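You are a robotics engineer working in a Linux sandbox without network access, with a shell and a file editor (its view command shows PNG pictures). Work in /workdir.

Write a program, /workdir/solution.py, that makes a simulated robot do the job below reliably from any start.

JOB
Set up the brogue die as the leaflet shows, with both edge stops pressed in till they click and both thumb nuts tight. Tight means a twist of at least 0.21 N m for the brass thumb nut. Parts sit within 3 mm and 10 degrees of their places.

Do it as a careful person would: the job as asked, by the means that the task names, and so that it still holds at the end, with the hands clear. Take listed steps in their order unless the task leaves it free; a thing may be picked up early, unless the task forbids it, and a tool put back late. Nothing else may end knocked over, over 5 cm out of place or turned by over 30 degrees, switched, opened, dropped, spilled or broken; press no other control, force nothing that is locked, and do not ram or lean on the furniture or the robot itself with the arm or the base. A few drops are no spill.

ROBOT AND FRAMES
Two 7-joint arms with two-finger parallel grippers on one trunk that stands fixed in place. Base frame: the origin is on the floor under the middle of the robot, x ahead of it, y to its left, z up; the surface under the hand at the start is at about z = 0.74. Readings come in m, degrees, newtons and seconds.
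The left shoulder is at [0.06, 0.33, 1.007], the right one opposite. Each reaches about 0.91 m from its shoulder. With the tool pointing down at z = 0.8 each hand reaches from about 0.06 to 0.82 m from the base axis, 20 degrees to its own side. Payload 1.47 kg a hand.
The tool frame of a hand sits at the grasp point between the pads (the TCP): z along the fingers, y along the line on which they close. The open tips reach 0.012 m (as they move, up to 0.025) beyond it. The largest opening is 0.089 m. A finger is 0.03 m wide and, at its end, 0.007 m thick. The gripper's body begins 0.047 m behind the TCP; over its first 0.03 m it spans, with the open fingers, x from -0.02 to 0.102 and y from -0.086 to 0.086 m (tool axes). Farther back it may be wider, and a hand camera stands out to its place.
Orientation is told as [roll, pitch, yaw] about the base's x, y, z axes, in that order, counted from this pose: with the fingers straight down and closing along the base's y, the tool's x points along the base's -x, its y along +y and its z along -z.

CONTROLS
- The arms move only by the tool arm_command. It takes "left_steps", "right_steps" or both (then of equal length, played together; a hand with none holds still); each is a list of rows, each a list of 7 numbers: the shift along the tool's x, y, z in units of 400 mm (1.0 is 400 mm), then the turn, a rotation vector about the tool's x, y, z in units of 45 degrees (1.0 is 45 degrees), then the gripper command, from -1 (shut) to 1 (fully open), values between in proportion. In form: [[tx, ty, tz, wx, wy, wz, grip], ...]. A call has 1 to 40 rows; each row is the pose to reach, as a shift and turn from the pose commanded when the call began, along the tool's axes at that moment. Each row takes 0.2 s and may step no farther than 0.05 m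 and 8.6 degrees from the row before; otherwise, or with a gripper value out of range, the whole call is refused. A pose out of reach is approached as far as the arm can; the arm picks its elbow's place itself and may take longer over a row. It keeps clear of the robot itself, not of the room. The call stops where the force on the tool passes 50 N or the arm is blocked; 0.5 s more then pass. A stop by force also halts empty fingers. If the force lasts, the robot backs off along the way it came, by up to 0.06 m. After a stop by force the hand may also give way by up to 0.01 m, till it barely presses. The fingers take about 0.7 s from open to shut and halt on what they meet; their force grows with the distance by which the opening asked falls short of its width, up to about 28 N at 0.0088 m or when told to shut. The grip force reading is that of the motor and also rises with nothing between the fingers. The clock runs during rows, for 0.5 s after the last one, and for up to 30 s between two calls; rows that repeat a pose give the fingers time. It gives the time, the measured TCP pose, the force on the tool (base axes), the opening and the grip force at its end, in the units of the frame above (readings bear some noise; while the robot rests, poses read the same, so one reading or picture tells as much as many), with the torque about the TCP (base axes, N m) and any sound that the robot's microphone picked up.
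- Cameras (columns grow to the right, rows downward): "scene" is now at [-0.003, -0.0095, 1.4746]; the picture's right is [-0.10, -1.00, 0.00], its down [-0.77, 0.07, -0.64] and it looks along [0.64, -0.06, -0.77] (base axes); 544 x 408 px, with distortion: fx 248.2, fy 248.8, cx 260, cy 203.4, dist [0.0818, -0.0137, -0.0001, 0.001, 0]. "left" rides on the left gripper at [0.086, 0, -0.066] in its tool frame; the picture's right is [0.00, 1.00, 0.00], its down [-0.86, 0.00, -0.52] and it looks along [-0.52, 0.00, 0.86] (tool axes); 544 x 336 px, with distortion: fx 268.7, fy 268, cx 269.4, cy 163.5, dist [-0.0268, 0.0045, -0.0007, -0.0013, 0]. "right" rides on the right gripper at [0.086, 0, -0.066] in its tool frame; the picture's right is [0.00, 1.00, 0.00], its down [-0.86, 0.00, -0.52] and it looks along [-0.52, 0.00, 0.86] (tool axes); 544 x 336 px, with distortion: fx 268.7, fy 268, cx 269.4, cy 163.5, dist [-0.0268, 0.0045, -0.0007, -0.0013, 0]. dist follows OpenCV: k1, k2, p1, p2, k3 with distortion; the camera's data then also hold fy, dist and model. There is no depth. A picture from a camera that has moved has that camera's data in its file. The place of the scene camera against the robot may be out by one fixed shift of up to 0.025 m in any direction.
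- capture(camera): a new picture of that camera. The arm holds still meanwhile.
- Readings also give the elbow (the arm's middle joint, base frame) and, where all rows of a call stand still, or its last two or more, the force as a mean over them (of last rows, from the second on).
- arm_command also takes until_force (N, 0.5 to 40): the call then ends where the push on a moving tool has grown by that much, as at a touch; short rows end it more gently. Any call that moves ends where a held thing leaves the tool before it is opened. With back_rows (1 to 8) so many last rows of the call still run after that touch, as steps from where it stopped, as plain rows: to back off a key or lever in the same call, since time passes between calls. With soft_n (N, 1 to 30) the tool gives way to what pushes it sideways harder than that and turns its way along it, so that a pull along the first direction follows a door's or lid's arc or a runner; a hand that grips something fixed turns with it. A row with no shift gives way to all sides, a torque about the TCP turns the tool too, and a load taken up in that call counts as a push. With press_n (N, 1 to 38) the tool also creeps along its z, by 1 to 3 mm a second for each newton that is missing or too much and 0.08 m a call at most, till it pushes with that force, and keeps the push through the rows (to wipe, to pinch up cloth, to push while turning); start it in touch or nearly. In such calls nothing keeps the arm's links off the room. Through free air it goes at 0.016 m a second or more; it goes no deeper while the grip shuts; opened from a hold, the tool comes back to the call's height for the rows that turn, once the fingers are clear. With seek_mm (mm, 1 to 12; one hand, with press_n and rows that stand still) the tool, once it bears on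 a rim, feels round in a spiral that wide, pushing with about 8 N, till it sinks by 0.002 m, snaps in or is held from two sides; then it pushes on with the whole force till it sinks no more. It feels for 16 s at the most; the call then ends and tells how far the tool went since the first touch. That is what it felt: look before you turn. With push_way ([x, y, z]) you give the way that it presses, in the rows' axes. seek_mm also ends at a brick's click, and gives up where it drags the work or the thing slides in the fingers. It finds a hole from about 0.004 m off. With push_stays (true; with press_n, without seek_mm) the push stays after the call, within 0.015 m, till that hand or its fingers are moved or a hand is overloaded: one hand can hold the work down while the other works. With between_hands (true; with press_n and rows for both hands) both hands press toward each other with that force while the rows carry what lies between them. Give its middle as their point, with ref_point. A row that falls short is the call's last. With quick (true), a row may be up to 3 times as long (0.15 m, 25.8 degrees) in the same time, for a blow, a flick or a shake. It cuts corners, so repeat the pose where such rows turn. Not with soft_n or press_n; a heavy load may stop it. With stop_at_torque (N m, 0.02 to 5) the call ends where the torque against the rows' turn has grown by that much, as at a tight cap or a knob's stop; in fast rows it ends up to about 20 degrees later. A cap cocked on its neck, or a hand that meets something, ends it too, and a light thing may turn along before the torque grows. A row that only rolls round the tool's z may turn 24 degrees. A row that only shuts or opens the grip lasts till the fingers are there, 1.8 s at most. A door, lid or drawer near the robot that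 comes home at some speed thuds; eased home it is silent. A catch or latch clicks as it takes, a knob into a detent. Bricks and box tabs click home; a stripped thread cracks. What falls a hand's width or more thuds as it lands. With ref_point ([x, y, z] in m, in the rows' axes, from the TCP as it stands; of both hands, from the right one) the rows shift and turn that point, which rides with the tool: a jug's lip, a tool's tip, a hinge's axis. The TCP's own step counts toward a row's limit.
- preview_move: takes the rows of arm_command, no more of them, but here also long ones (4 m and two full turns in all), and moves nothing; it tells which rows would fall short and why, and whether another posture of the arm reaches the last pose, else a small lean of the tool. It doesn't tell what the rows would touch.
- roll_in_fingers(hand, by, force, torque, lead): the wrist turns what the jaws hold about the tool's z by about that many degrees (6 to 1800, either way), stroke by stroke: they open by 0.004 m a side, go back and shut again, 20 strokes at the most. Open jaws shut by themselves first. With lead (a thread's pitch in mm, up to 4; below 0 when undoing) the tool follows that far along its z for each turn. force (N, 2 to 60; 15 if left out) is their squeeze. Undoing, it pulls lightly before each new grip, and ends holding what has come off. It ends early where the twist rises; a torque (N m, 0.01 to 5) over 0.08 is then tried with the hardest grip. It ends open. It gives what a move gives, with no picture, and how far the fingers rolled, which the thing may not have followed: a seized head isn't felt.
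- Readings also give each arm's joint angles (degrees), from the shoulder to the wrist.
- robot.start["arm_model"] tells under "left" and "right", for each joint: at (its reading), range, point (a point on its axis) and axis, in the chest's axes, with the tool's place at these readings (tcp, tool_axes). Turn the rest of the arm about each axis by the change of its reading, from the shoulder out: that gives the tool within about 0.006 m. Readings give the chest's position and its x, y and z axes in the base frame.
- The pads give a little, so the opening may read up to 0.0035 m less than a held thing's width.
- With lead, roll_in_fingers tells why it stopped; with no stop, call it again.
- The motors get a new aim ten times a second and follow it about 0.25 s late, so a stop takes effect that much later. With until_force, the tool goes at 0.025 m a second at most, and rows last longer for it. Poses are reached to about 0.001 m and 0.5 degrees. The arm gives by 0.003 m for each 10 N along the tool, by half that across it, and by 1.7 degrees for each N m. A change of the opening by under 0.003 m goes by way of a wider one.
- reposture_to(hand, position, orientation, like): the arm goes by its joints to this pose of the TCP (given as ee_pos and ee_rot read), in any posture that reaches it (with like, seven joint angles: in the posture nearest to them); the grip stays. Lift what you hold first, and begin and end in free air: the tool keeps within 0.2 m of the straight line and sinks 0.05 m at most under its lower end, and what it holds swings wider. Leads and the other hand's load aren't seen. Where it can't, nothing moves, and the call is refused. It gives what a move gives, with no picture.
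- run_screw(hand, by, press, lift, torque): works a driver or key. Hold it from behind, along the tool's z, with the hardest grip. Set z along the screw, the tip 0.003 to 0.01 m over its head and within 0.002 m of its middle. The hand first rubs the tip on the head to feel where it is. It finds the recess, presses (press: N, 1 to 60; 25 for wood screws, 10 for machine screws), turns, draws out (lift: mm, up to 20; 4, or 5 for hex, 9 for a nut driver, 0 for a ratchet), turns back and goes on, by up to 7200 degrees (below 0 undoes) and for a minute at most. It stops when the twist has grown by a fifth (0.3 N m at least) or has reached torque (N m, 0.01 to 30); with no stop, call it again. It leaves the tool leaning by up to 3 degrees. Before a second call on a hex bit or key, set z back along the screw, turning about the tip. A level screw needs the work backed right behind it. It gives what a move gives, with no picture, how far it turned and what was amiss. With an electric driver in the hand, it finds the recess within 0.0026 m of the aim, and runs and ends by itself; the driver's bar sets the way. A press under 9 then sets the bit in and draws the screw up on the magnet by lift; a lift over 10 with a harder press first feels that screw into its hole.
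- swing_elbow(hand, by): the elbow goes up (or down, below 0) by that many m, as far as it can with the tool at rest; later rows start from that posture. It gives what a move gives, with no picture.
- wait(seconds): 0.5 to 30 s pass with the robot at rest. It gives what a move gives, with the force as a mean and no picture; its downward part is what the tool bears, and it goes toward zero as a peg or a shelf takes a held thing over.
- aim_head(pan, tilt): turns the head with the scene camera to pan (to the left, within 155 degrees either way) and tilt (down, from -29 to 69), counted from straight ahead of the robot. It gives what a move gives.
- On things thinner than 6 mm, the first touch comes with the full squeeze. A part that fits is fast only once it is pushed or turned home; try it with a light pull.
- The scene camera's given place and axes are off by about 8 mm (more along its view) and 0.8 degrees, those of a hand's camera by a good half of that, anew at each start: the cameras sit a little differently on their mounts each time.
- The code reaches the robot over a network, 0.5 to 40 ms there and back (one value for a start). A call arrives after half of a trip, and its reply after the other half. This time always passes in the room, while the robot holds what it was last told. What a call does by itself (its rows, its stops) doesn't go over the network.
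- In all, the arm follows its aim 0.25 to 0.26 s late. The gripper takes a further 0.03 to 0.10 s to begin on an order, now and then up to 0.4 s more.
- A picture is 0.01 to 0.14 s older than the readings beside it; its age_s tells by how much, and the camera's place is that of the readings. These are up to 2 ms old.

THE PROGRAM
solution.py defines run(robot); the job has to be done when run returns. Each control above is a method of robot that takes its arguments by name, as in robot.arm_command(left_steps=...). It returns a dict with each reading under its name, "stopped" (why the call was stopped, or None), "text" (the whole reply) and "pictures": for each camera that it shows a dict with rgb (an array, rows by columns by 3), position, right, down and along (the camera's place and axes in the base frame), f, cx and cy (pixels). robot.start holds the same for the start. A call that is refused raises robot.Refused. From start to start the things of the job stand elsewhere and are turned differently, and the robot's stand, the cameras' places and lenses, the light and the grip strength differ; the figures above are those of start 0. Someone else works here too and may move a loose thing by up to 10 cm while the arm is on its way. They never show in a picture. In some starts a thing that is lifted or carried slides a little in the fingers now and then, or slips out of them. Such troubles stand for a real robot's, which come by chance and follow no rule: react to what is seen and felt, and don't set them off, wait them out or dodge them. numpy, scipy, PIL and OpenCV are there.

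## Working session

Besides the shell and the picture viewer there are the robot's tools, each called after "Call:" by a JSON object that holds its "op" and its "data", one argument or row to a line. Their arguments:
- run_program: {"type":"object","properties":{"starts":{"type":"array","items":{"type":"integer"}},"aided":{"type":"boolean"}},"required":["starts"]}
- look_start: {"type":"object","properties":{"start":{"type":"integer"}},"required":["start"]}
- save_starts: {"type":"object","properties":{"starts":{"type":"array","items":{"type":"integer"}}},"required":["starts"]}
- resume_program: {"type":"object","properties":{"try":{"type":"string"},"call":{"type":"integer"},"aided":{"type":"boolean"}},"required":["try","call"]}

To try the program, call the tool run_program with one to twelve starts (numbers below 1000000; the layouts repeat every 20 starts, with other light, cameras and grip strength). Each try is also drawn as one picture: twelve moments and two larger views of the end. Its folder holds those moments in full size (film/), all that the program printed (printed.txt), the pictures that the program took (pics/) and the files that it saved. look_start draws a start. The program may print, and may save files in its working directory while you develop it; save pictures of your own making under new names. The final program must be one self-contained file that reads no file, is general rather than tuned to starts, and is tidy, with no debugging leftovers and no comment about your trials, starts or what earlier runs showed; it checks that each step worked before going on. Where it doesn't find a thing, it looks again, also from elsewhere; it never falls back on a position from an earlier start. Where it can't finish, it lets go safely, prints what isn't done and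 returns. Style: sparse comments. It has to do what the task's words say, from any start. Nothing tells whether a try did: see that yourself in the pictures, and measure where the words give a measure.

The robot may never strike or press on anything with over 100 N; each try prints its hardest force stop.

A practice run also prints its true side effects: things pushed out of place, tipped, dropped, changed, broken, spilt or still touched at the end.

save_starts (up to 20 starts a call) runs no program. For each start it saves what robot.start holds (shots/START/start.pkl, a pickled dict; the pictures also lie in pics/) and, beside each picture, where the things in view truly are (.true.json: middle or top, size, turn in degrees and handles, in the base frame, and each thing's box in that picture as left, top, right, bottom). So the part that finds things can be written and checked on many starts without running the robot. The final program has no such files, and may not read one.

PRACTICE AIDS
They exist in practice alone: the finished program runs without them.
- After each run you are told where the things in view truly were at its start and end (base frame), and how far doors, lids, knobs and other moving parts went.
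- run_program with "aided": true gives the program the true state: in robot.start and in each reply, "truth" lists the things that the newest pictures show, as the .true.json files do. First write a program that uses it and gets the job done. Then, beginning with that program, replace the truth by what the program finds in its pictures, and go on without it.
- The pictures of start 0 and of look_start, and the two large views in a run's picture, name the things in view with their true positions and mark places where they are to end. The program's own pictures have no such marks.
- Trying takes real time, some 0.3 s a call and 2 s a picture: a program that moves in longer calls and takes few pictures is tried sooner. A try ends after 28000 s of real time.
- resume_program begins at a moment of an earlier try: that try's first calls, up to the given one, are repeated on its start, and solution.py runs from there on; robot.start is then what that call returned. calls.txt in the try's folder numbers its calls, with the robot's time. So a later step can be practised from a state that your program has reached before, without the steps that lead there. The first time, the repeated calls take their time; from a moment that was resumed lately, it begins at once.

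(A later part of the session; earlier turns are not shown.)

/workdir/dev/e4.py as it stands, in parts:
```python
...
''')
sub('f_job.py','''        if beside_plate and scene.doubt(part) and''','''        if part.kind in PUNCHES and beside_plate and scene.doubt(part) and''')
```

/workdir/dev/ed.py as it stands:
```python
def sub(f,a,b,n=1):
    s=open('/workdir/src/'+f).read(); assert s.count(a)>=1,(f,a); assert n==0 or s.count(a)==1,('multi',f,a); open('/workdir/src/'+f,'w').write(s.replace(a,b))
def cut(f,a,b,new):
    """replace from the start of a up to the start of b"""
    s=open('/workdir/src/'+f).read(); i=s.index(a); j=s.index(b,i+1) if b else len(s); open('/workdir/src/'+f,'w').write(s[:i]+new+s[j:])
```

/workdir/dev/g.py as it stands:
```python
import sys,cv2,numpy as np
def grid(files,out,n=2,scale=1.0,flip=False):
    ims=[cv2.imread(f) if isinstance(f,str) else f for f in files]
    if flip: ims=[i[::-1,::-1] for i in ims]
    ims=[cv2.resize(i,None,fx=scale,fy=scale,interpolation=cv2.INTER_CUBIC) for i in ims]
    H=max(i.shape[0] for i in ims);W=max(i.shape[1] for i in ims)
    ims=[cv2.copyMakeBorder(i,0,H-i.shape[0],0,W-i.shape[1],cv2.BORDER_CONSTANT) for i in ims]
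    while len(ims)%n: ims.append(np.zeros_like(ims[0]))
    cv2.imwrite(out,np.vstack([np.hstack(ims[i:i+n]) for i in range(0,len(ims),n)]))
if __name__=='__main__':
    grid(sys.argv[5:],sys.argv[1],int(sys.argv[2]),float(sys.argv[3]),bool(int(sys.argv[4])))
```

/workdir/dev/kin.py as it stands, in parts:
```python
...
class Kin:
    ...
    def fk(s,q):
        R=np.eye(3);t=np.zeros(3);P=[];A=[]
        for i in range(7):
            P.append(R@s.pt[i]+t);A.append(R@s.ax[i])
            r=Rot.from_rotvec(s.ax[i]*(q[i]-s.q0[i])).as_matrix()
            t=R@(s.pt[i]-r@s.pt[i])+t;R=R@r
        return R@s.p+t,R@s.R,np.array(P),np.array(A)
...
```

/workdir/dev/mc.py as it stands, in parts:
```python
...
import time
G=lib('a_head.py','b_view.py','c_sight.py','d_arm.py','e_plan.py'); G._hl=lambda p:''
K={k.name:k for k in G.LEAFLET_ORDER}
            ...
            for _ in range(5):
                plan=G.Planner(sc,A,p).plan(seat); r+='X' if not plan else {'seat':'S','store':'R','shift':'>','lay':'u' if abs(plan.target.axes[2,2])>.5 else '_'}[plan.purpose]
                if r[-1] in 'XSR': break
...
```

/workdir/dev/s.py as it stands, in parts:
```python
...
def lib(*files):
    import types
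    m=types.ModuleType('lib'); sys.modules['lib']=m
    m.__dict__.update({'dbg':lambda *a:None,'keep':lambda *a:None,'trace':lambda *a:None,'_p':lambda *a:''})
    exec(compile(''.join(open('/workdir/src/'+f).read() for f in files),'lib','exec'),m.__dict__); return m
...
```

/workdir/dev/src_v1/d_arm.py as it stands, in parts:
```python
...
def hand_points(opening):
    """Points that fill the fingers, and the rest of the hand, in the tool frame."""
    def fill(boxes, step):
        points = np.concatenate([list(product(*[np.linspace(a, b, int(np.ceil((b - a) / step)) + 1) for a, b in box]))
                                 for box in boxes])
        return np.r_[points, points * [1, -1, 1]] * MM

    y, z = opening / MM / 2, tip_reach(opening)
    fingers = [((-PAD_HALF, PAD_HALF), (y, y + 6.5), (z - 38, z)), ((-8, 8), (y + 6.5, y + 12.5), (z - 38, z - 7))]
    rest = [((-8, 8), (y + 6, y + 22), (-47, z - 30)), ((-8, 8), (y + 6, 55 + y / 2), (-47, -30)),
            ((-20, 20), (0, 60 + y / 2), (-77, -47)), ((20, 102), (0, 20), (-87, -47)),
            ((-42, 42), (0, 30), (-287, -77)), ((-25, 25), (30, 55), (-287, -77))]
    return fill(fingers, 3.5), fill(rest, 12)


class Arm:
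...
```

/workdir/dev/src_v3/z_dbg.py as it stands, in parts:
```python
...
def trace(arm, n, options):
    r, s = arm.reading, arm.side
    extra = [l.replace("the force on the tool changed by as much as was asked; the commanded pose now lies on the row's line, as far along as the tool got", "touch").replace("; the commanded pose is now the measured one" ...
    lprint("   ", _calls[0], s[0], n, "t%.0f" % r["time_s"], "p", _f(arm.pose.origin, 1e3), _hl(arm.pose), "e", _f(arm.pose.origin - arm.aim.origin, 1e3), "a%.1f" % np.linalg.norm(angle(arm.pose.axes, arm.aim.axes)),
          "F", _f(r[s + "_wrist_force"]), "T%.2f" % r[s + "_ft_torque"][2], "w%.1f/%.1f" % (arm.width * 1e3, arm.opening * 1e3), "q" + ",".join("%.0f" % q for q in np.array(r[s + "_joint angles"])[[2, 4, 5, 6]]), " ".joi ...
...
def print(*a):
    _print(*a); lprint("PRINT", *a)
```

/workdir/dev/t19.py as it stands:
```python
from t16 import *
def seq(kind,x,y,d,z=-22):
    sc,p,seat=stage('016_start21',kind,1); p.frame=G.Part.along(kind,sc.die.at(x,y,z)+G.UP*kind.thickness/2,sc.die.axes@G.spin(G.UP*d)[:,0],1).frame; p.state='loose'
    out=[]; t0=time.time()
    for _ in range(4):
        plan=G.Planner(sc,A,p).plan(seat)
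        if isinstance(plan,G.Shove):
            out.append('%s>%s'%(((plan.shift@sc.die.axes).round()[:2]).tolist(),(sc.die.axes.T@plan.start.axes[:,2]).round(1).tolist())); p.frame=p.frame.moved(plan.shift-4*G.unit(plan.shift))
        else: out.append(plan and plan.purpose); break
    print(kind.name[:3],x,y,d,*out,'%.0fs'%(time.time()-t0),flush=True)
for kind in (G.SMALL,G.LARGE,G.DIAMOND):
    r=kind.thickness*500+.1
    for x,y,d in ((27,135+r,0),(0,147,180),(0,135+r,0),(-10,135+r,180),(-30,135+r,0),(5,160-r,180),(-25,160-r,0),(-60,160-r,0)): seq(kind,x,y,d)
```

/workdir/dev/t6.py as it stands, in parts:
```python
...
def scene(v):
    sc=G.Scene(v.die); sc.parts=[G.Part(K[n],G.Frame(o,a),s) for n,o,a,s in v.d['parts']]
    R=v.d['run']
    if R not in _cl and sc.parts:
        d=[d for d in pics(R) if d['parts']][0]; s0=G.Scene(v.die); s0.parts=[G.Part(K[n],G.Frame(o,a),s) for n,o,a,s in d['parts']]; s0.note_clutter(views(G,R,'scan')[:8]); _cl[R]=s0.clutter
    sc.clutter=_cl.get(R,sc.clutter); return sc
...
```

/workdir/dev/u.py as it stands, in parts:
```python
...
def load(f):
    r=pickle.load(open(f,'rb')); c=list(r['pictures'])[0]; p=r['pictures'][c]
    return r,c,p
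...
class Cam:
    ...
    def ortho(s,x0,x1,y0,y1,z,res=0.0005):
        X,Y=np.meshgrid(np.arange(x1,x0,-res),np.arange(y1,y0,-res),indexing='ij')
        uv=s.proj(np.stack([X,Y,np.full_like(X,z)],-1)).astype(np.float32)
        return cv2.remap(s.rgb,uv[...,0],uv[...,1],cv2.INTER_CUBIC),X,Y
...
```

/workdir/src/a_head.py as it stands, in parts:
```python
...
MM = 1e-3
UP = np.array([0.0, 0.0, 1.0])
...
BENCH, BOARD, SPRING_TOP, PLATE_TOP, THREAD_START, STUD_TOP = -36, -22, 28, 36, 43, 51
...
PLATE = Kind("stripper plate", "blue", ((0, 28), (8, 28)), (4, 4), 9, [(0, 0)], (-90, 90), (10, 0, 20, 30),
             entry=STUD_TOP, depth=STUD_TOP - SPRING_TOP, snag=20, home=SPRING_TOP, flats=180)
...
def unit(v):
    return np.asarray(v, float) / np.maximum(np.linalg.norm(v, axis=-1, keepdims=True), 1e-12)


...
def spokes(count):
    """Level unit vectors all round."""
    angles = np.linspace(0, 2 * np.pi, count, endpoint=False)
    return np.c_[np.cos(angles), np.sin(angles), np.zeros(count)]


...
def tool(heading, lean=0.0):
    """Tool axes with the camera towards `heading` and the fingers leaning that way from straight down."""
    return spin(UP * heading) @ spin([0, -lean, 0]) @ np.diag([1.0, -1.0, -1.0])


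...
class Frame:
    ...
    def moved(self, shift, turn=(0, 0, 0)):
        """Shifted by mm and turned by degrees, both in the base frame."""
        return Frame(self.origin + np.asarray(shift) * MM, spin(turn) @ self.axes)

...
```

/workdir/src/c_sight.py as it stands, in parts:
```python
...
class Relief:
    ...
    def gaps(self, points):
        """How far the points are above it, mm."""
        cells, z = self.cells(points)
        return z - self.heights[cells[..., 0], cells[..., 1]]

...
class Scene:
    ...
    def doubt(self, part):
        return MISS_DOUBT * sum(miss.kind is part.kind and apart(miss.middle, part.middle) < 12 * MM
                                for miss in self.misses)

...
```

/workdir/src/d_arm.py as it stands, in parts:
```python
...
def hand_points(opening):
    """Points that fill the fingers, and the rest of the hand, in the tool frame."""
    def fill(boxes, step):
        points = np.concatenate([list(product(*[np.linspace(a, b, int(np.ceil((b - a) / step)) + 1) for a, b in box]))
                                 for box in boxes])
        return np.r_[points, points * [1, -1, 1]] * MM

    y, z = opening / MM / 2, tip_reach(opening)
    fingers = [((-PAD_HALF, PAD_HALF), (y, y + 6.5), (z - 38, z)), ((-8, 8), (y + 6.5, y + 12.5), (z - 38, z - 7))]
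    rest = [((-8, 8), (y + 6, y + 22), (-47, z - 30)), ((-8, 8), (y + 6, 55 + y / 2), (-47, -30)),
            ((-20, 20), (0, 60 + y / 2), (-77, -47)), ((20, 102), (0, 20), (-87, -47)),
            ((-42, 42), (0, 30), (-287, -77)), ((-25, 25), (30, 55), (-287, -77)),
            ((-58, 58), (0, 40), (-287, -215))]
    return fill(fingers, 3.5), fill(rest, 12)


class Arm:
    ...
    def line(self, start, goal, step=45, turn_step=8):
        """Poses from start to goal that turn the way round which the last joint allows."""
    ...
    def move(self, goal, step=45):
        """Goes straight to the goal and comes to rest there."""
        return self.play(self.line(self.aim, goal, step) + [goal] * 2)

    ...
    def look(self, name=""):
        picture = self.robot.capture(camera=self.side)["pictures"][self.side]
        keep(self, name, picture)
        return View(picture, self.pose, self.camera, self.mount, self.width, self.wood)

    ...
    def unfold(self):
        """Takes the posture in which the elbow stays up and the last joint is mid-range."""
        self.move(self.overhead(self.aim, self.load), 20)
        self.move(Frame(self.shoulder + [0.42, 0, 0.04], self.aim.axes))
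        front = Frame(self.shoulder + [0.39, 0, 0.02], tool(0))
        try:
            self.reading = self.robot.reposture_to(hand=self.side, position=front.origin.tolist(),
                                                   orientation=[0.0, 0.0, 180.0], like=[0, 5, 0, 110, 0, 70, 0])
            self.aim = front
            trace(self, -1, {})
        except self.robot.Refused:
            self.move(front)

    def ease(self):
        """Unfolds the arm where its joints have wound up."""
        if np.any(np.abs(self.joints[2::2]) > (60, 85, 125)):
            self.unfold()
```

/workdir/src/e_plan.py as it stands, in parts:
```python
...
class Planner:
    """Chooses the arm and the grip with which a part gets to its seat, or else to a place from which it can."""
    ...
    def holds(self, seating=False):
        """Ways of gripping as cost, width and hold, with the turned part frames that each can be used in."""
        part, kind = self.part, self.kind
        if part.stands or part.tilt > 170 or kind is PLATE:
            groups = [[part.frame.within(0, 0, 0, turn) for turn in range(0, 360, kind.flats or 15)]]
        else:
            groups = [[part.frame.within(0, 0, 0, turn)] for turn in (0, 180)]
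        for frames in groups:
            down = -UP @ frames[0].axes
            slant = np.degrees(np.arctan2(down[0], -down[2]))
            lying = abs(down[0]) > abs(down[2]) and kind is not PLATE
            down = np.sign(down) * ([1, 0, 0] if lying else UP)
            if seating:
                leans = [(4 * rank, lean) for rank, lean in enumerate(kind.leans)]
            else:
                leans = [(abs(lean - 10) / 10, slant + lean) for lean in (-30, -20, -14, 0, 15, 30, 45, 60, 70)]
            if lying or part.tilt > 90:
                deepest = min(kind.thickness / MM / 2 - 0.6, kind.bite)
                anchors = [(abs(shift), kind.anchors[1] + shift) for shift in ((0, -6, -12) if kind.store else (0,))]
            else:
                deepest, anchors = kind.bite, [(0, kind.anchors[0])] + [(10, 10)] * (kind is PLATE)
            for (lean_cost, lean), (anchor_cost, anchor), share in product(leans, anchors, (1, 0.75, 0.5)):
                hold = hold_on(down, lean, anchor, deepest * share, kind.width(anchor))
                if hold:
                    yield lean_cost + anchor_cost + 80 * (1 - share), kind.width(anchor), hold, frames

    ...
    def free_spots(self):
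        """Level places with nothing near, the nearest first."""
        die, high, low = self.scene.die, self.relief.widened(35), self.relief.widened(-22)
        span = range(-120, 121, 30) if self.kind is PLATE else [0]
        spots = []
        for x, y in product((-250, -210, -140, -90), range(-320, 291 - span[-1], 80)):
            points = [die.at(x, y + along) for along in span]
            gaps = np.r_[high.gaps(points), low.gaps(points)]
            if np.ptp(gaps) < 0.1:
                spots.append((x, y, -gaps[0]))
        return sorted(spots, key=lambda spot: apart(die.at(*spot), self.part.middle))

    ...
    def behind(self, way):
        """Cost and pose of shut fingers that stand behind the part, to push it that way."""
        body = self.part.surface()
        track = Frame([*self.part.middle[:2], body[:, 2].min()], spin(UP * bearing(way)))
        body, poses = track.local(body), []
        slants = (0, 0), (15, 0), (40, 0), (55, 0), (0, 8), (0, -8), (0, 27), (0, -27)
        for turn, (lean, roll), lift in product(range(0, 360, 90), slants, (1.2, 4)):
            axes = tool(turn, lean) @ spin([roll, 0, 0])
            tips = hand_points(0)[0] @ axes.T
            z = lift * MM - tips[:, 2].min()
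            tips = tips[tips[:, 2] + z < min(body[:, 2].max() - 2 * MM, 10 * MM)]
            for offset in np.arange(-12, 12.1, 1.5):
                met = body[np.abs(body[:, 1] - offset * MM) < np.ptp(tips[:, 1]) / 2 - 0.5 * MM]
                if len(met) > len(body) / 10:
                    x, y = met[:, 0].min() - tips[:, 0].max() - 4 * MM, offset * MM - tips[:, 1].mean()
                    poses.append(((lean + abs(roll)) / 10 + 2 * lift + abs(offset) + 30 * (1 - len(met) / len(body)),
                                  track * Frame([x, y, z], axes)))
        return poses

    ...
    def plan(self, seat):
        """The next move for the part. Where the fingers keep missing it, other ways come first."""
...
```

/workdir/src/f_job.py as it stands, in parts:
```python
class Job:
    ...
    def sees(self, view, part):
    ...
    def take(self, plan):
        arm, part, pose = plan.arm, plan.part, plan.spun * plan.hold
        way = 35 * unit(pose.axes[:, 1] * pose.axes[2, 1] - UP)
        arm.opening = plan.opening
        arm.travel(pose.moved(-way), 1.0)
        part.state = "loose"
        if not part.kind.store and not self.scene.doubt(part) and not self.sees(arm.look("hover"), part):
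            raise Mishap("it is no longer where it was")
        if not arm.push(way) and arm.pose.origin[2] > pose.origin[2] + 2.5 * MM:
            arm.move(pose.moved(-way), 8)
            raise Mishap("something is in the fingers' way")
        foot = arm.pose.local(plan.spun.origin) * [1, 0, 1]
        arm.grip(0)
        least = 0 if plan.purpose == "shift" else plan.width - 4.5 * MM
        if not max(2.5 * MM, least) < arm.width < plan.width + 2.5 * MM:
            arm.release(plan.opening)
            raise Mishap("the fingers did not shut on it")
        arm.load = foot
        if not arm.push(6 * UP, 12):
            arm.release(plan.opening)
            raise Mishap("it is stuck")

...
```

```bash
cd /workdir/runs; c() { sed -n "$2p" $1/log.txt | grep -E "until|seek|PRINT|#| w[0-9.]+/0.0" | sed -E 's/ q[-0-9,]+//; s/ T[-0-9.]+//' | cut -c1-190; }; c 020_start26 164,214 | grep -v "#"; echo; c 020_start22 462,477; echo; c 020_start22 491,498;  echo; c 020_start22 512,528; echo; sed -n 740,749p 020_start22/log.txt | cut -c1-250
```

```text
    103 l 2 t246 p 624.9,186.1,886.0 h-20 l35 e 0.7,-0.7,1.0 a0.2 F 0.8,-0.3,-0.6 w0.0/0.0  
    104 l 11 t249 p 651.1,121.1,817.5 h-0 l15 e 1.3,0.1,0.2 a0.3 F -0.2,0.5,0.3 w0.0/0.0  
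    105 l 3 t250 p 650.0,121.0,817.6 h-0 l15 e 0.2,0.0,0.3 a0.3 F -0.3,0.5,-0.1 w0.0/0.0  
    106 l 9 t253 p 648.4,119.8,783.2 h-0 l15 e -1.4,-1.2,0.9 a0.3 F 0.1,0.2,0.1 w0.0/0.0 until=5 
    107 l 6 t254 p 659.5,120.1,785.0 h-0 l15 e -14.3,-0.9,2.7 a0.3 F -0.9,0.4,2.6 w0.0/0.0 until=6 ['stopped in row 4 (left): touch']
    108 l 7 t256 p 659.3,120.4,818.0 h-0 l15 e -0.2,-0.6,0.7 a0.3 F -0.2,0.4,-0.4 w0.0/0.0  
    113 l 2 t275 p 664.7,186.0,885.4 h-19 l35 e 0.2,0.8,0.4 a0.2 F 0.0,-0.1,-0.6 w0.1/0.0  
    114 l 11 t278 p 652.7,118.4,817.8 h0 l15 e -0.9,-1.6,0.5 a0.3 F 0.1,0.0,-0.5 w0.1/0.0  
    115 l 3 t279 p 653.8,119.4,816.9 h0 l15 e 0.2,-0.6,-0.4 a0.3 F -0.4,0.3,-0.6 w0.1/0.0  
    116 l 9 t281 p 654.5,120.8,783.4 h0 l15 e 0.9,0.8,1.1 a0.4 F 0.4,0.0,1.8 w0.1/0.0 until=5 
    117 l 6 t282 p 659.5,120.8,784.0 h0 l15 e -15.1,0.8,1.7 a0.3 F 0.6,1.2,1.5 w0.1/0.0 until=6 ['stopped in row 4 (left): touch']
    118 l 7 t284 p 659.0,120.9,818.0 h0 l15 e -0.5,0.9,0.7 a0.2 F 0.9,0.4,0.6 w0.1/0.0  
    123 l 2 t297 p 665.2,187.4,883.2 h-19 l35 e 0.8,1.5,-1.8 a0.1 F -0.7,-0.4,0.2 w0.0/0.0  
    124 l 10 t299 p 660.6,120.7,821.4 h-0 l40 e -0.8,-0.2,0.4 a0.2 F -0.4,0.5,-0.1 w0.0/0.0  
    125 l 9 t302 p 661.5,120.8,787.0 h-0 l40 e 0.1,-0.1,1.0 a0.2 F -0.3,0.4,-0.5 w0.0/0.0 until=5 
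    126 l 6 t303 p 672.6,120.5,788.6 h-0 l40 e -9.8,-0.4,2.6 a0.2 F -0.4,0.2,-0.3 w0.0/0.0 until=6 ['stopped in row 5 (left): touch']
    127 l 7 t305 p 673.1,121.2,823.9 h-0 l40 e 0.5,0.3,2.9 a0.2 F -0.5,-0.4,-0.4 w0.0/0.0  
    133 l 2 t321 p 674.7,182.9,883.6 h-19 l35 e 1.7,-1.2,-1.4 a0.2 F 0.8,-0.6,0.9 w0.0/0.0  
    134 l 10 t324 p 670.6,119.2,821.4 h-0 l40 e 0.5,-1.0,0.4 a0.2 F -0.3,0.5,0.3 w0.0/0.0  
    135 l 3 t325 p 670.6,120.2,820.3 h-0 l40 e 0.5,0.0,-0.7 a0.2 F 0.1,-0.3,-0.1 w0.0/0.0  
    136 l 9 t327 p 669.5,120.5,785.2 h-0 l40 e -0.6,0.3,-0.8 a0.2 F 0.1,0.8,0.7 w0.0/0.0 until=5 
    137 l 5 t329 p 677.0,120.7,786.2 h-0 l40 e -11.1,0.5,0.2 a0.1 F 0.1,-0.8,-0.1 w0.0/0.0 until=6 ['stopped in row 4 (left): touch']
    138 l 7 t330 p 677.8,120.1,821.9 h-0 l40 e 0.8,-0.1,0.9 a0.2 F -0.1,-0.4,0.3 w0.0/0.0  

  # plan store right cost 47 h114 l-14 -> h30 l76 [-95. 274. -14.] open 21.5 20 True
    370 r 9 t800 p 384.8,-27.3,776.4 h114 l-14 e 0.5,0.3,0.2 a0.3 F 0.0,-0.6,-0.3 w20.9/21.5 until=8 
    371 r 2 t801 p 384.8,-27.3,776.3 h114 l-14 e 0.5,0.3,0.1 a0.3 F -0.5,-0.7,-0.4 w12.0/0.0  
    372 r 2 t802 p 384.8,-27.5,781.9 h114 l-14 e 0.5,0.1,-0.3 a0.3 F 0.7,-1.3,0.2 w12.0/0.0 until=12 
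    373 r 31 t808 p 521.4,234.4,816.0 h30 l76 e 0.4,1.7,0.8 a0.2 F -0.3,0.6,-0.6 w12.0/0.0  
    374 r 3 t810 p 521.2,232.1,816.1 h30 l76 e 0.2,-0.6,0.9 a0.1 F 0.3,0.1,-0.2 w12.0/0.0  
    375 r 6 t812 p 522.2,234.3,803.3 h30 l77 e 1.2,1.6,10.1 a0.8 F -0.6,0.6,-1.1 w12.0/0.0 until=8 ['the right forearm leant on something, up to 41 N', 'hardest press of base, trunk or arm s
    376 r 2 t813 p 523.2,236.4,805.1 h30 l77 e 1.0,2.1,1.8 a0.8 F 0.1,-0.7,0.0 w12.0/0.0 press=8 seek_=4 ['the right forearm leant on something, up to 51 N', 'hardest press of base, trunk or
    377 r 3 t814 p 520.5,232.5,808.4 h30 l76 e -0.5,-0.2,-0.7 a0.1 F 0.3,-0.2,-0.6 w12.0/0.0  ['the right forearm leant on something, up to 9 N', 'hardest press of base, trunk or arm so far:
    378 r 7 t815 p 521.9,235.4,803.7 h30 l77 e 0.9,2.7,21.8 a0.7 F -0.9,0.5,-1.1 w12.0/0.0 until=8 ['the right forearm leant on something, up to 39 N', 'hardest press of base, trunk or arm s
    379 r 2 t816 p 522.4,237.8,806.6 h30 l77 e 0.5,2.4,2.9 a1.1 F 0.3,0.1,0.0 w12.0/0.0 press=8 seek_=7 ['the right forearm leant on something, up to 52 N', 'hardest press of base, trunk or 
    380 r 3 t818 p 520.9,231.9,810.0 h30 l76 e -0.1,-0.8,-0.6 a0.3 F 0.3,0.1,-0.7 w12.0/0.0  ['the right forearm leant on something, up to 8 N', 'hardest press of base, trunk or arm so far: 
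    381 r 8 t819 p 521.5,234.4,802.8 h30 l76 e 0.5,1.7,21.0 a0.8 F -0.3,-0.4,-0.5 w12.0/0.0 until=8 ['the right forearm leant on something, up to 46 N', 'hardest press of base, trunk or arm 
PRINT large punch: it did not go in; looking again

  # plan store left cost 55 h-73 l70 -> h-30 l-20 [-40. 230. -14.] open 21.5 20 True
    396 l 9 t856 p 374.3,-11.6,771.1 h-72 l70 e 1.0,-0.1,-0.3 a0.3 F -0.1,0.9,1.2 w21.6/21.5 until=8 ['hardest press of base, trunk or arm so far: 44 N', 'stops so far: 5']
    397 l 2 t858 p 374.3,-11.6,771.1 h-72 l70 e 1.0,-0.1,-0.3 a0.4 F 0.4,0.5,-0.4 w12.0/0.0  ['hardest press of base, trunk or arm so far: 44 N', 'stops so far: 5']
    398 l 2 t859 p 373.2,-12.5,777.5 h-72 l70 e -0.1,-1.0,0.1 a0.3 F 0.1,-0.8,-0.1 w12.0/0.0 until=12 ['hardest press of base, trunk or arm so far: 44 N', 'stops so far: 5']
    399 l 28 t861 p 376.1,-10.3,887.6 h-72 l69 e -233.7,-201.6,62.2 a96.0 F 0.4,0.2,-0.5 w0.0/0.0  ['hardest press of base, trunk or arm so far: 44 N', 'stops so far: 5', 'stopped in row 9 (
PRINT large punch: it slipped out of the fingers; looking again

  # plan store right cost 44 h74 l-14 -> h30 l76 [-95. 274. -14.] open 21.5 21 True
    414 r 9 t890 p 367.9,-51.1,776.0 h74 l-14 e 0.2,1.0,-0.2 a0.1 F -0.9,0.2,3.5 w21.9/21.5 until=8 ['hardest press of base, trunk or arm so far: 44 N', 'stops so far: 5']
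    415 r 2 t891 p 367.2,-50.8,775.9 h74 l-14 e -0.5,1.3,-0.3 a0.1 F -0.1,-0.4,2.5 w11.6/0.0  ['hardest press of base, trunk or arm so far: 44 N', 'stops so far: 5']
    416 r 2 t892 p 367.5,-52.2,780.9 h74 l-14 e -0.2,-0.1,-1.3 a0.1 F -0.1,-0.2,-0.4 w11.6/0.0 until=12 ['hardest press of base, trunk or arm so far: 44 N', 'stops so far: 5']
    417 r 28 t898 p 521.8,232.2,815.1 h30 l76 e 0.5,-0.6,-1.0 a0.1 F -0.2,-0.1,-0.4 w11.6/0.0  ['hardest press of base, trunk or arm so far: 44 N', 'stops so far: 5']
    418 r 6 t900 p 522.5,233.2,795.9 h30 l76 e 1.2,0.4,1.8 a0.1 F -0.2,-0.1,-0.1 w11.6/0.0 until=8 ['the right wrist leant on something, up to 18 N', 'hardest press of base, trunk or arm so 
    419 r 3 t901 p 522.7,232.7,797.0 h30 l76 e 1.4,-0.1,2.9 a0.3 F -0.1,-0.7,0.4 w11.6/0.0  ['the right wrist leant on something, up to 21 N', 'hardest press of base, trunk or arm so far: 44
    420 r 3 t902 p 523.8,233.0,799.1 h30 l77 e 2.5,0.2,13.0 a1.0 F -0.6,-0.7,-1.2 w11.6/0.0 until=8 ['the right wrist leant on something, up to 61 N', 'hardest press of base, trunk or arm so
    421 r 2 t903 p 525.7,234.6,802.5 h30 l78 e 1.9,1.6,3.4 a0.7 F -0.3,0.2,-0.1 w11.6/0.0 press=8 seek_=4 ['the right wrist leant on something, up to 56 N', 'hardest press of base, trunk or 
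    422 r 3 t904 p 521.3,233.3,805.4 h30 l76 e -0.0,0.5,-1.1 a0.2 F 0.3,-0.3,0.1 w11.6/0.0  ['the right wrist leant on something, up to 10 N', 'hardest press of base, trunk or arm so far: 51
    423 r 6 t906 p 524.1,233.8,798.4 h30 l77 e 2.8,1.0,15.2 a0.7 F 1.0,0.4,-0.5 w11.6/0.0 until=8 ['the right wrist leant on something, up to 44 N', 'hardest press of base, trunk or arm so f
    424 r 2 t907 p 525.4,234.2,799.8 h30 l77 e 1.3,0.4,1.4 a0.3 F -0.1,0.0,0.3 w11.6/0.0 press=8 seek_=7 ['the right wrist leant on something, up to 42 N', 'hardest press of base, trunk or a
    425 r 3 t908 p 521.1,232.5,803.3 h30 l76 e -0.2,-0.3,-0.5 a0.3 F -1.0,0.1,0.3 w11.6/0.0  ['hardest press of base, trunk or arm so far: 51 N', 'stops so far: 9']
    426 r 6 t910 p 522.7,235.1,798.2 h30 l77 e 1.4,2.3,15.6 a0.6 F 0.1,0.5,0.4 w11.6/0.0 until=8 ['the right wrist leant on something, up to 32 N', 'hardest press of base, trunk or arm so fa
PRINT large punch: it did not go in; looking again

    606 l 27 t1271 p 541.2,146.8,889.3 h2 l-12 e -15.6,-8.9,63.5 a8.1 F -0.4,0.2,-0.1 T0.02 w10.6/0.0 q18,169,-94,-154  ['left hand out of reach, approached as far as the arm can: row 19 (row 19: joint 6 at its end (1 is at the shoulder); short by 0.
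    607 l 3 t1272 p 540.5,146.4,890.2 h2 l-12 e -0.7,-0.4,0.1 a0.1 F -0.8,-0.6,0.2 T0.00 w10.6/0.0 q18,168,-94,-154  ['hardest press of base, trunk or arm so far: 51 N', 'stops so far: 15']
    608 l 8 t1274 p 483.4,313.9,1034.2 h2 l-12 e 3.6,-16.1,-12.8 a0.5 F 0.2,-0.2,-0.1 T0.00 w10.6/0.0 q12,175,-95,-172  ['left hand out of reach, approached as far as the arm can: row 6 (row 6: joint 5, 6 at its end (1 is at the shoulder); short by 0
    609 l 4 t1275 p 449.9,330.1,1026.6 h-0 l0 e 0.1,0.1,-0.4 a0.4 F 1.3,0.1,-0.8 T-0.02 w10.6/0.0 q22,175,-76,-176  ['hardest press of base, trunk or arm so far: 51 N', 'stops so far: 15']
    610 l 14 t1277 p 531.3,196.8,922.0 h-0 l-15 e -25.5,41.1,96.2 a5.3 F 0.7,-0.1,0.1 T-0.04 w10.6/0.0 q19,169,-95,-159  ['left hand out of reach, approached as far as the arm can: row 5 (row 5: joint 6 at its end (1 is at the shoulder); short by 0.0
    611 l 3 t1278 p 531.2,196.7,922.2 h-0 l-15 e -0.1,-0.1,0.2 a0.0 F -0.2,-0.6,-0.2 T0.00 w10.6/0.0 q19,169,-95,-159  ['hardest press of base, trunk or arm so far: 51 N', 'stops so far: 15']
    612 l 7 t1280 p 499.5,277.3,997.2 h-0 l-15 e 19.7,-52.7,-49.8 a0.1 F 0.7,0.1,-0.7 T0.01 w10.6/0.0 q12,175,-95,-170  ['left hand out of reach, approached as far as the arm can: row 4 (row 4: joint 5, 6 at its end (1 is at the shoulder); short by 0
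    613 l 4 t1281 p 450.2,329.4,1026.3 h-0 l-0 e 0.4,-0.6,-0.7 a0.4 F -0.5,0.3,-1.0 T0.00 w10.6/0.0 q29,173,-76,-174  ['hardest press of base, trunk or arm so far: 51 N', 'stops so far: 15']
    614 l 14 t1283 p 531.1,199.8,927.2 h-0 l-15 e -25.7,44.1,101.4 a5.5 F -0.3,-0.5,0.6 T0.04 w10.6/0.0 q11,175,-94,-163  ['left hand out of reach, approached as far as the arm can: row 5 (row 5: joint 5, 6 at its end (1 is at the shoulder); short by
PRINT diamond punch: the arm did not get there; looking again
```

```bash
cd /workdir/dev; cat kin.py | head -30; grep -h "leant" ../runs/*/log.txt | grep -oE "the (left|right) [a-z ]+ leant on something, up to [0-9]+" | sort | awk '{print $2,$3}' | uniq -c; grep -l leant ../runs/*/log.txt; grep -hE "^ +[0-9]+ [lr] .* l(7[0-9]|6[5-9]) .*until=8" ../runs/0{16,17,18,19,20}*/log.txt | awk '{print $2,$6,$7,$8,$16,($0~/leant/)}' | sed -E 's/\.[0-9]//g' | awk '!s[$1 $3 $4 $6]++' | head -40
```

```text
from u import *
class Kin:
    def __init__(s,st,h):
        m=st['arm_model'][h]; s.q0=np.radians(m['at']); s.lim=np.radians(m['range'])
        C=np.array(st['chest axes']).T; o=np.array(st['chest position'])
        s.pt=np.array(m['point'])@C.T+o; s.ax=np.array(m['axis'])@C.T; s.ax/=np.linalg.norm(s.ax,axis=1)[:,None]
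        s.p=C@m['tcp']+o; s.R=C@np.array(m['tool_axes']).T
    def fk(s,q):
        R=np.eye(3);t=np.zeros(3);P=[];A=[]
        for i in range(7):
            P.append(R@s.pt[i]+t);A.append(R@s.ax[i])
            r=Rot.from_rotvec(s.ax[i]*(q[i]-s.q0[i])).as_matrix()
            t=R@(s.pt[i]-r@s.pt[i])+t;R=R@r
        return R@s.p+t,R@s.R,np.array(P),np.array(A)
    def ik(s,p,R,qr,w=0.003):
        def f(q):
            a,B,P,_=s.fk(q)
            return np.r_[(a-p),0.3*Rot.from_matrix(B@R.T).as_rotvec(),w*(q-qr)*[0,0,3,0,0,0,0],1e-4*(q-qr)]
        r=least_squares(f,qr,bounds=(s.lim[:,0],s.lim[:,1])); return r.x,np.linalg.norm(r.fun[:6])
if __name__=='__main__':
    st=pickle.load(open('/workdir/shots/1/start.pkl','rb'))
    np.set_printoptions(suppress=True,precision=3,linewidth=200)
    k=Kin(st,'left'); print(k.fk(np.zeros(7)))
    print(k.fk(np.radians([175.4, -81.9, -92.0, 84.6, -118.3, 82.7, 82.2]))[:3])
    for p,rpy in [([.45,.3,1.0],(0,0,0)),([.54,.156,.81],(0,0,0)),([.54,.338,.81],(0,-25,0)),([.7,.338,.81],(0,-25,0)),([.7,.056,.81],(0,-25,0)),([.685,-.196,.81],(0,-25,0)),([.685,-.196,.81],(0,-35,0)),([.685,-.196,.81],(0,-45,0)),([.685,-.196,.81],(0,-25,-45)),([.685,-.218,.81],(0,-30,-45)),([.685,-.218,.81],(0,-35,-45)),([.685,-.196,.81],(0,40,180)),([.685,-.218,.81],(0,35,135)),([.54,.338,.81],(0,40,180))]:
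        q,e=k.ik(np.array(p),rot(rpy),np.radians([30,40,0,90,0,60,-150 if abs(rpy[2])<90 else 30]))
        print(p,rpy,np.degrees(q).round(),round(e*1000,1),k.fk(q)[2][3])
      9 right forearm
     16 right wrist
../runs/020_start22/log.txt
l 566,151,791 h0 l76 q-6,-146,64,176 0
l 568,214,785 h-33 l70 q37,-34,-59,-38 0
r 516,201,791 h0 l76 q-78,26,19,82 0
l 607,58,798 h9 l70 q-60,44,-16,51 0
l 594,311,792 h-90 l76 q42,33,72,-132 0
l 472,100,764 h1 l70 q6,50,-82,7 0
l 516,200,791 h-0 l76 q125,24,-55,88 0
r 522,234,803 h30 l77 q53,17,-71,-56 1
r 521,234,802 h30 l76 q52,19,-71,-56 1
l 374,-11,771 h-72 l70 q4,136,63,-175 0
l 531,260,793 h-60 l76 q-22,103,84,-163 0
l 371,43,770 h19 l70 q10,94,-79,-4 0
r 657,-256,810 h-0 l76 q122,13,-64,63 0
l 516,200,792 h0 l77 q8,-152,76,175 0
l 516,200,783 h-0 l77 q8,-152,77,176 0
r 657,-257,807 h0 l70 q-73,176,38,-82 0
```

```bash
cd /workdir/dev; cat > t20.py <<'EOF'
from kin import *
from s import lib
G=lib('a_head.py')
st=pickle.load(open('/workdir/shots/2/start.pkl','rb')); np.set_printoptions(suppress=True,precision=3,linewidth=200)
print(np.degrees(Kin(st,'right').lim).round().tolist()); print(Kin(st,'right').fk(np.zeros(7))[2])
for h,p,hd,l,q in (('right',(522,234,803),30,77,(53,17,-71,-56)),('left',(566,151,791),0,76,(-6,-146,64,176)),('right',(516,201,791),0,76,(-78,26,19,82)),('left',(472,100,764),1,70,(6,50,-82,7)),('left',(516,200,791),0,76,(125,24,-55,88)),('right',(657,-256,810),0,76,(122,13,-64,63)),('left',(516,200,783),0,77,(8,-152,77,176))):
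    k=Kin(st,h); R=G.tool(hd,l); best=None
    for s in range(12):
        def full(x): return np.radians([x[0],x[1],q[0],x[2],q[1],q[2],q[3]])
        def f(x):
            a,B,P,_=k.fk(full(x)); return np.r_[a-np.array(p)/1e3,.3*Rot.from_matrix(B@R.T).as_rotvec()]
        r=least_squares(f,np.random.default_rng(s).uniform(-120,120,3))
        if best is None or r.cost<best.cost: best=r
    P=k.fk(full(best.x))[2]; print(h,p,'err %.3f'%np.linalg.norm(best.fun),'elbow',P[3],'j5',P[4],'j6',P[5],'j7',P[6])
EOF
python t20.py
```

```text
[[-175.0, 175.0], [-116.0, 118.0], [-175.0, 175.0], [-3.0, 181.0], [-175.0, 175.0], [-95.0, 178.0], [-175.0, 175.0]]
[[ 0.06  -0.33   1.007]
 [ 0.06  -0.33   1.007]
 [ 0.06  -0.33   1.3  ]
 [ 0.113 -0.33   1.3  ]
 [ 0.035 -0.33   1.643]
 [ 0.035 -0.33   1.643]
 [-0.041 -0.33   1.74 ]]
right (522, 234, 803) err 0.007 elbow [ 0.287 -0.137  1.003] j5 [0.276 0.163 0.821] j6 [0.276 0.163 0.821] j7 [0.398 0.161 0.838]
left (566, 151, 791) err 0.004 elbow [0.21  0.223 1.241] j5 [0.344 0.157 0.923] j6 [0.344 0.157 0.923] j7 [0.42  0.151 0.826]
right (516, 201, 791) err 0.005 elbow [-0.014 -0.053  0.928] j5 [0.276 0.127 0.844] j6 [0.276 0.127 0.844] j7 [0.372 0.203 0.83 ]
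left (472, 100, 764) err 0.003 elbow [0.24  0.126 1.128] j5 [0.216 0.108 0.778] j6 [0.216 0.108 0.778] j7 [0.333 0.1   0.815]
left (516, 200, 791) err 0.003 elbow [0.039 0.039 0.949] j5 [0.277 0.277 0.849] j6 [0.277 0.277 0.849] j7 [0.372 0.201 0.828]
right (657, -256, 810) err 0.001 elbow [ 0.231 -0.087  1.024] j5 [ 0.409 -0.324  0.836] j6 [ 0.409 -0.324  0.836] j7 [ 0.512 -0.256  0.846]
left (516, 200, 783) err 0.002 elbow [0.22  0.264 1.249] j5 [0.291 0.205 0.91 ] j6 [0.291 0.205 0.91 ] j7 [0.369 0.2   0.815]
```

```bash
cd /workdir/runs; sed -n 735,800p 020_start22/log.txt | sed -E 's/ e [-0-9.,]+ a[0-9.]+ F [-0-9.,]+ T[-0-9.]+//; s/.hardest[^]]*far: [0-9]+.//; s/left hand out of reach, approached as far as the arm can/OOR/; s/\(1 is at the shoulder\)//' | cut -c1-120 | grep -v "pic "; grep -c . 020_start22/calls.txt; grep -n -i "refus" 020_start22/calls.txt | head -5; grep -h -i -c "refus" 016*/calls.txt | tr '\n' ' '
```

```text
    601 l 17 t1261 p 369.6,43.1,806.9 h19 l70 w21.1/21.0 q-5,105,-68,-10  []
    602 l 3 t1262 p 370.5,43.3,806.7 h19 l70 w21.1/21.0 q-5,104,-68,-10  []
    603 l 9 t1265 p 371.0,43.9,770.5 h19 l70 w21.1/21.0 q10,94,-79,-4 until=8 []
    604 l 2 t1266 p 370.9,43.9,770.8 h19 l70 w10.6/0.0 q10,94,-79,-4  []
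    605 l 2 t1267 p 370.9,44.3,776.1 h19 l70 w10.6/0.0 q10,94,-79,-4 until=12 []
    606 l 27 t1271 p 541.2,146.8,889.3 h2 l-12 w10.6/0.0 q18,169,-94,-154  ['OOR: row 19 (row 19: joint 6 at its end ; s
    607 l 3 t1272 p 540.5,146.4,890.2 h2 l-12 w10.6/0.0 q18,168,-94,-154  []
    608 l 8 t1274 p 483.4,313.9,1034.2 h2 l-12 w10.6/0.0 q12,175,-95,-172  ['OOR: row 6 (row 6: joint 5, 6 at its end ; 
    609 l 4 t1275 p 449.9,330.1,1026.6 h-0 l0 w10.6/0.0 q22,175,-76,-176  []
    610 l 14 t1277 p 531.3,196.8,922.0 h-0 l-15 w10.6/0.0 q19,169,-95,-159  ['OOR: row 5 (row 5: joint 6 at its end ; sh
    611 l 3 t1278 p 531.2,196.7,922.2 h-0 l-15 w10.6/0.0 q19,169,-95,-159  []
    612 l 7 t1280 p 499.5,277.3,997.2 h-0 l-15 w10.6/0.0 q12,175,-95,-170  ['OOR: row 4 (row 4: joint 5, 6 at its end ; 
    613 l 4 t1281 p 450.2,329.4,1026.3 h-0 l-0 w10.6/0.0 q29,173,-76,-174  []
    614 l 14 t1283 p 531.1,199.8,927.2 h-0 l-15 w10.6/0.0 q11,175,-94,-163  ['OOR: row 5 (row 5: joint 5, 6 at its end ;
PRINT diamond punch: the arm did not get there; looking again
    615 l 20 t1288 p 368.3,44.0,794.9 h19 l70 w10.6/0.0 q2,100,-73,-8  []
    616 l 3 t1289 p 371.5,43.7,795.8 h19 l70 w10.6/0.0 q2,100,-72,-8  []
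    617 l 9 t1291 p 371.8,43.8,772.4 h19 l70 w10.6/0.0 q2,100,-72,-6 until=4 ["OOR: row 8 (row 8: the arm would meet the
    618 l 2 t1292 p 371.8,43.8,772.4 h19 l70 w20.7/21.0 q2,100,-72,-6  []
    619 l 7 t1294 p 372.0,44.0,802.9 h19 l70 w20.7/21.0 q2,100,-73,-8  []
    620 l 6 t1296 p 371.8,44.7,875.7 h19 l70 w89.0/89.0 q3,102,-74,-17  []
    621 l 10 t1298 p 479.2,328.8,1044.5 h19 l70 w89.0/89.0 q-20,71,-57,-40  []
    622 l -1 t1301 p 450.0,330.4,1026.8 h-0 l0 w89.0/89.0 q-1,-0,72,0  []
    623 l 11 t1304 p 330.7,47.9,884.5 h-38 l35 w89.0/89.0 q24,14,-4,3  []
    625 l 6 t1306 p 399.4,133.7,883.6 h-38 l35 w89.0/89.0 q-18,10,-4,-19  []
  # examine diamond[-249.6,78.4,-22.2 tilt90 dir-160 s0.42 loose] diamond[-234.1,84.3,-22.2 tilt90 dir20 s0.24 loose] di
    627 l 8 t1311 p 414.3,48.8,985.6 h-0 l35 w89.0/89.0 q54,3,29,43  []
  # search diamond[-233.9,83.9,-3.2 tilt0 dir0 s0.32 loose] diamond[-249.3,78.4,-22.2 tilt90 dir-161 s0.32 loose] diamon
    629 l 7 t1314 p 416.9,219.8,986.5 h0 l35 w89.0/89.0 q22,6,27,17  []
  # search diamond[-40.0,230.0,2.5 tilt0 dir0 s0.04 stored] diamond[-95.0,274.0,2.5 tilt0 dir0 s0.04 stored] diamond[-0.
    631 l 8 t1316 p 398.5,411.0,1066.1 h-0 l0 w89.0/89.0 q-6,-3,80,-11  []
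    632 r 10 t1319 p 414.1,-117.0,985.9 h0 l35 w89.1/89.0 q47,18,29,25  []
    633 r 3 t1320 p 413.7,-120.9,985.8 h-0 l35 w89.1/89.0 q47,18,29,24  []
  # search diamond[-108.5,-409.2,0.5 tilt90 dir-81 s0.30 loose] diamond[-235.8,82.5,-22.2 tilt90 dir23 s0.19 loose] diam
    635 r 10 t1324 p 399.4,-412.0,1068.8 h-0 l0 w89.1/89.0 q4,2,81,-15  []
    636 l 13 t1327 p 575.6,49.4,985.7 h0 l35 w89.0/89.0 q32,-42,32,64  []
  # search diamond[-0.0,88.0,10.0 tilt0 dir0 s0.29 seated] diamond[15.0,318.0,2.5 tilt0 dir0 s0.03 stored] diamond[-40.0
    638 l 7 t1329 p 575.5,219.6,987.1 h0 l35 w89.0/89.0 q18,-16,18,27  []
  # search diamond[-40.0,230.0,2.5 tilt0 dir0 s0.13 stored] diamond[-95.0,274.0,2.5 tilt0 dir0 s0.04 stored] diamond[-95
    640 l 10 t1332 p 399.3,409.5,1065.0 h0 l0 w89.0/89.0 q-6,-2,80,-11  []
    641 r 11 t1334 p 573.4,-122.1,988.0 h-0 l35 w89.1/89.0 q44,-29,24,48  []
    642 r 3 t1336 p 575.2,-120.5,985.9 h-0 l35 w89.1/89.0 q44,-31,24,50  []
  # search diamond[-102.8,-408.2,0.5 tilt90 dir-92 s0.35 loose] diamond[-40.0,230.0,2.5 tilt0 dir0 s0.19 stored] diamond
    644 r 9 t1339 p 414.4,-289.3,984.5 h-0 l35 w89.1/89.0 q8,2,26,7  []
  # search diamond[-249.7,76.2,-22.2 tilt90 dir-163 s0.58 loose] diamond[-227.4,83.5,-22.2 tilt90 dir-146 s0.31 loose] d
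    646 r 8 t1343 p 399.3,-410.5,1065.6 h-0 l0 w89.1/89.0 q-8,-3,80,-10  []
    647 l 13 t1346 p 307.2,39.6,886.5 h-41 l35 w89.0/89.0 q28,25,-2,-4  []
    649 l 6 t1348 p 381.1,124.1,885.1 h-41 l35 w89.0/89.0 q-12,21,-3,-28  []
  # examine diamond[-249.9,78.5,-22.2 tilt90 dir-160 s0.31 loose] diamond[-266.5,70.8,-3.2 tilt0 dir0 s0.21 loose] diamo
    651 l 11 t1354 p 401.3,410.1,1067.2 h-0 l0 w89.0/89.0 q-7,-3,80,-10  []
    652 r 9 t1357 p 573.1,-290.4,983.7 h-0 l35 w89.1/89.0 q6,-6,15,11  []
  # search diamond[-95.0,274.0,2.5 tilt0 dir0 s0.00 stored] diamond[-40.0,230.0,2.5 tilt0 dir0 s0.00 stored] diamond[15.
  # PART diamond[-249.6,78.4,-22.2 tilt90 dir-160 s0.42 loose] (0, 88)
    654 r 9 t1361 p 398.4,-410.5,1064.1 h0 l0 w89.1/89.0 q-7,-3,80,-10  []
1114
0 0 0 0 0 0 
```

```bash
cd /workdir/dev; python -c "
from u import *
ims=[]
for s in (0,2,6,18):
    st=pickle.load(open(f'/workdir/shots/{s}/start.pkl','rb')); c=Cam(st['pictures']['scene'])
    im,X,Y=c.ortho(0.1,1.0,-0.7,0.6,0.74,0.0032); im=np.ascontiguousarray(im[...,::-1])
    for x in (.2,.3,.4): cv2.line(im,(0,int((1.0-x)/.0032)),(30,int((1.0-x)/.0032)),(0,255,255)); cv2.putText(im,str(x),(32,int((1.0-x)/.0032)+4),0,.4,(0,255,255))
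    ims.append(im)
grid(ims,'/workdir/dev/v.png',4)
"
```

```text
(no output)
```

View /workdir/dev/v.png

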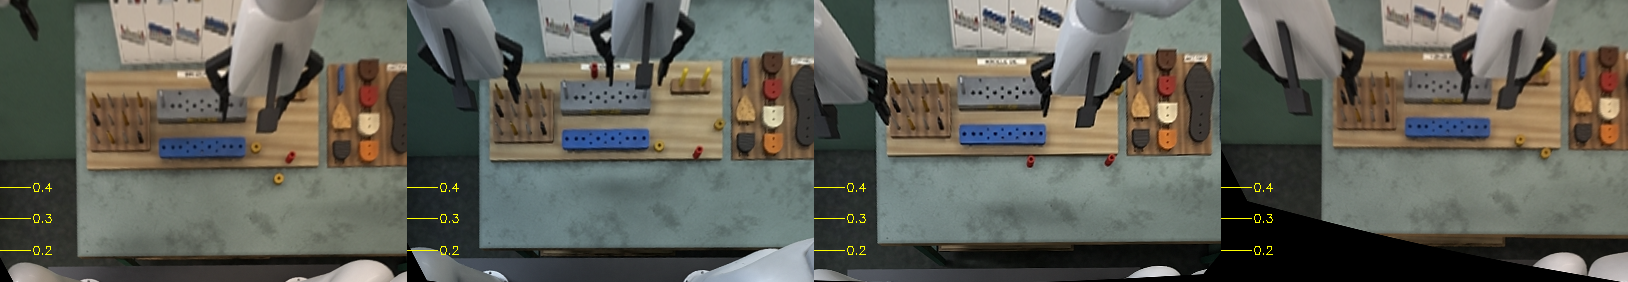

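```bash
cd /workdir/dev; cat > e9.py <<'EOF'
from ed import *
sub('d_arm.py','''            ((-42, 42), (0, 30), (-287, -77)), ((-25, 25), (30, 55), (-287, -77)),
            ((-58, 58), (0, 40), (-287, -215))]
    return fill(fingers, 3.5), fill(rest, 12)
''','''            ((-42, 42), (0, 30), (-287, -77)), ((-25, 25), (30, 55), (-287, -77))]
    wrist = [spokes(24) * radius - 247 * UP for radius in (60, 90, 122)]
    return fill(fingers, 3.5), np.r_[fill(rest, 12), np.concatenate(wrist) * MM]
''')
cut('d_arm.py','        self.move(Frame(self.shoulder + [0.42, 0, 0.04], self.aim.axes))','    def ease(','''        front = Frame(self.shoulder + [0.39, 0, 0.02], tool(0))
        for axes in (self.aim.axes, tool(0, 70)):
            self.move(Frame(self.shoulder + [0.42, 0, 0.04], axes))
            with suppress(self.robot.Refused):
                self.reading = self.robot.reposture_to(hand=self.side, position=front.origin.tolist(),
                                                       orientation=[0.0, 0.0, 180.0], like=[0, 5, 0, 110, 0, 70, 0])
                self.aim = front
                trace(self, -1, {})
                return
        self.move(front)

''')
sub('e_plan.py','(-30, -20, -14, 0, 15, 30, 45, 60, 70)','(-30, -25, -20, 0, 15, 30, 45, 60, 65)')
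sub('e_plan.py','if np.ptp(gaps) < 0.1:','if np.ptp(gaps) < 0.1 and round(-gaps[0]) in (BENCH, BOARD):')
cut('e_plan.py','        slants = (0, 0), (15, 0)','            axes = tool(turn, lean) @','''        # Only steep faces push; a flat one would ride up on the part.
        slants = [*product((0, 180), [0], (0, 8, -8, 27, -27)), (0, 55, 0), (180, 15, 0), (180, 35, 0),
                  *product((90, -90), (0, 15, 40, 55), [0])]
        for (turn, lean, roll), lift in product(slants, (1.2, 4)):
''')
sub('f_job.py','''        if not part.kind.store and not self.scene.doubt(part) and not self.sees(arm.look("hover"), part):''','''        unsure = part.kind.store or self.scene.doubt(part) or part.kind is PLATE and not part.stands
        if not unsure and not self.sees(arm.look("hover"), part):''')
sub('f_job.py','unsure = part','exempt = part'); sub('f_job.py','if not unsure','if not exempt')
s=open('mc.py').read()
s=s.replace("""plan=G.Planner(sc,A,p).plan(seat); r+=""","""plan=G.Planner(sc,A,p).plan(seat)
                if isinstance(plan,G.Shove): r+='p'; p.frame=p.frame.moved(plan.shift-4*G.unit(plan.shift)); continue
                r+=""")
open('mc.py','w').write(s)
EOF
python e9.py; (python t19.py > t19.txt &) ; python mc.py 25 small diamond edge spring thumb; cat t19.txt
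```

```text
small {'_R': 6, '>R': 9, 'R': 6, '_____': 1, '__R': 1, '>_R': 2} 6.0s 28:-17,95,-88
diamond {'_R': 10, 'R': 10, '__R': 1, '_____': 2, '>R': 2} 4.5s 28:59,312,54 38:25,291,-62
edge {'_R': 10, 'R': 9, '>R': 6} 2.8s
spring {'uS': 13, '>uS': 9, 'p>uS': 1, '_uS': 2} 5.4s
Still running in the background as job /tmp/bash_jobs.1000/31c1e11f78b4 (pid 6764).
```

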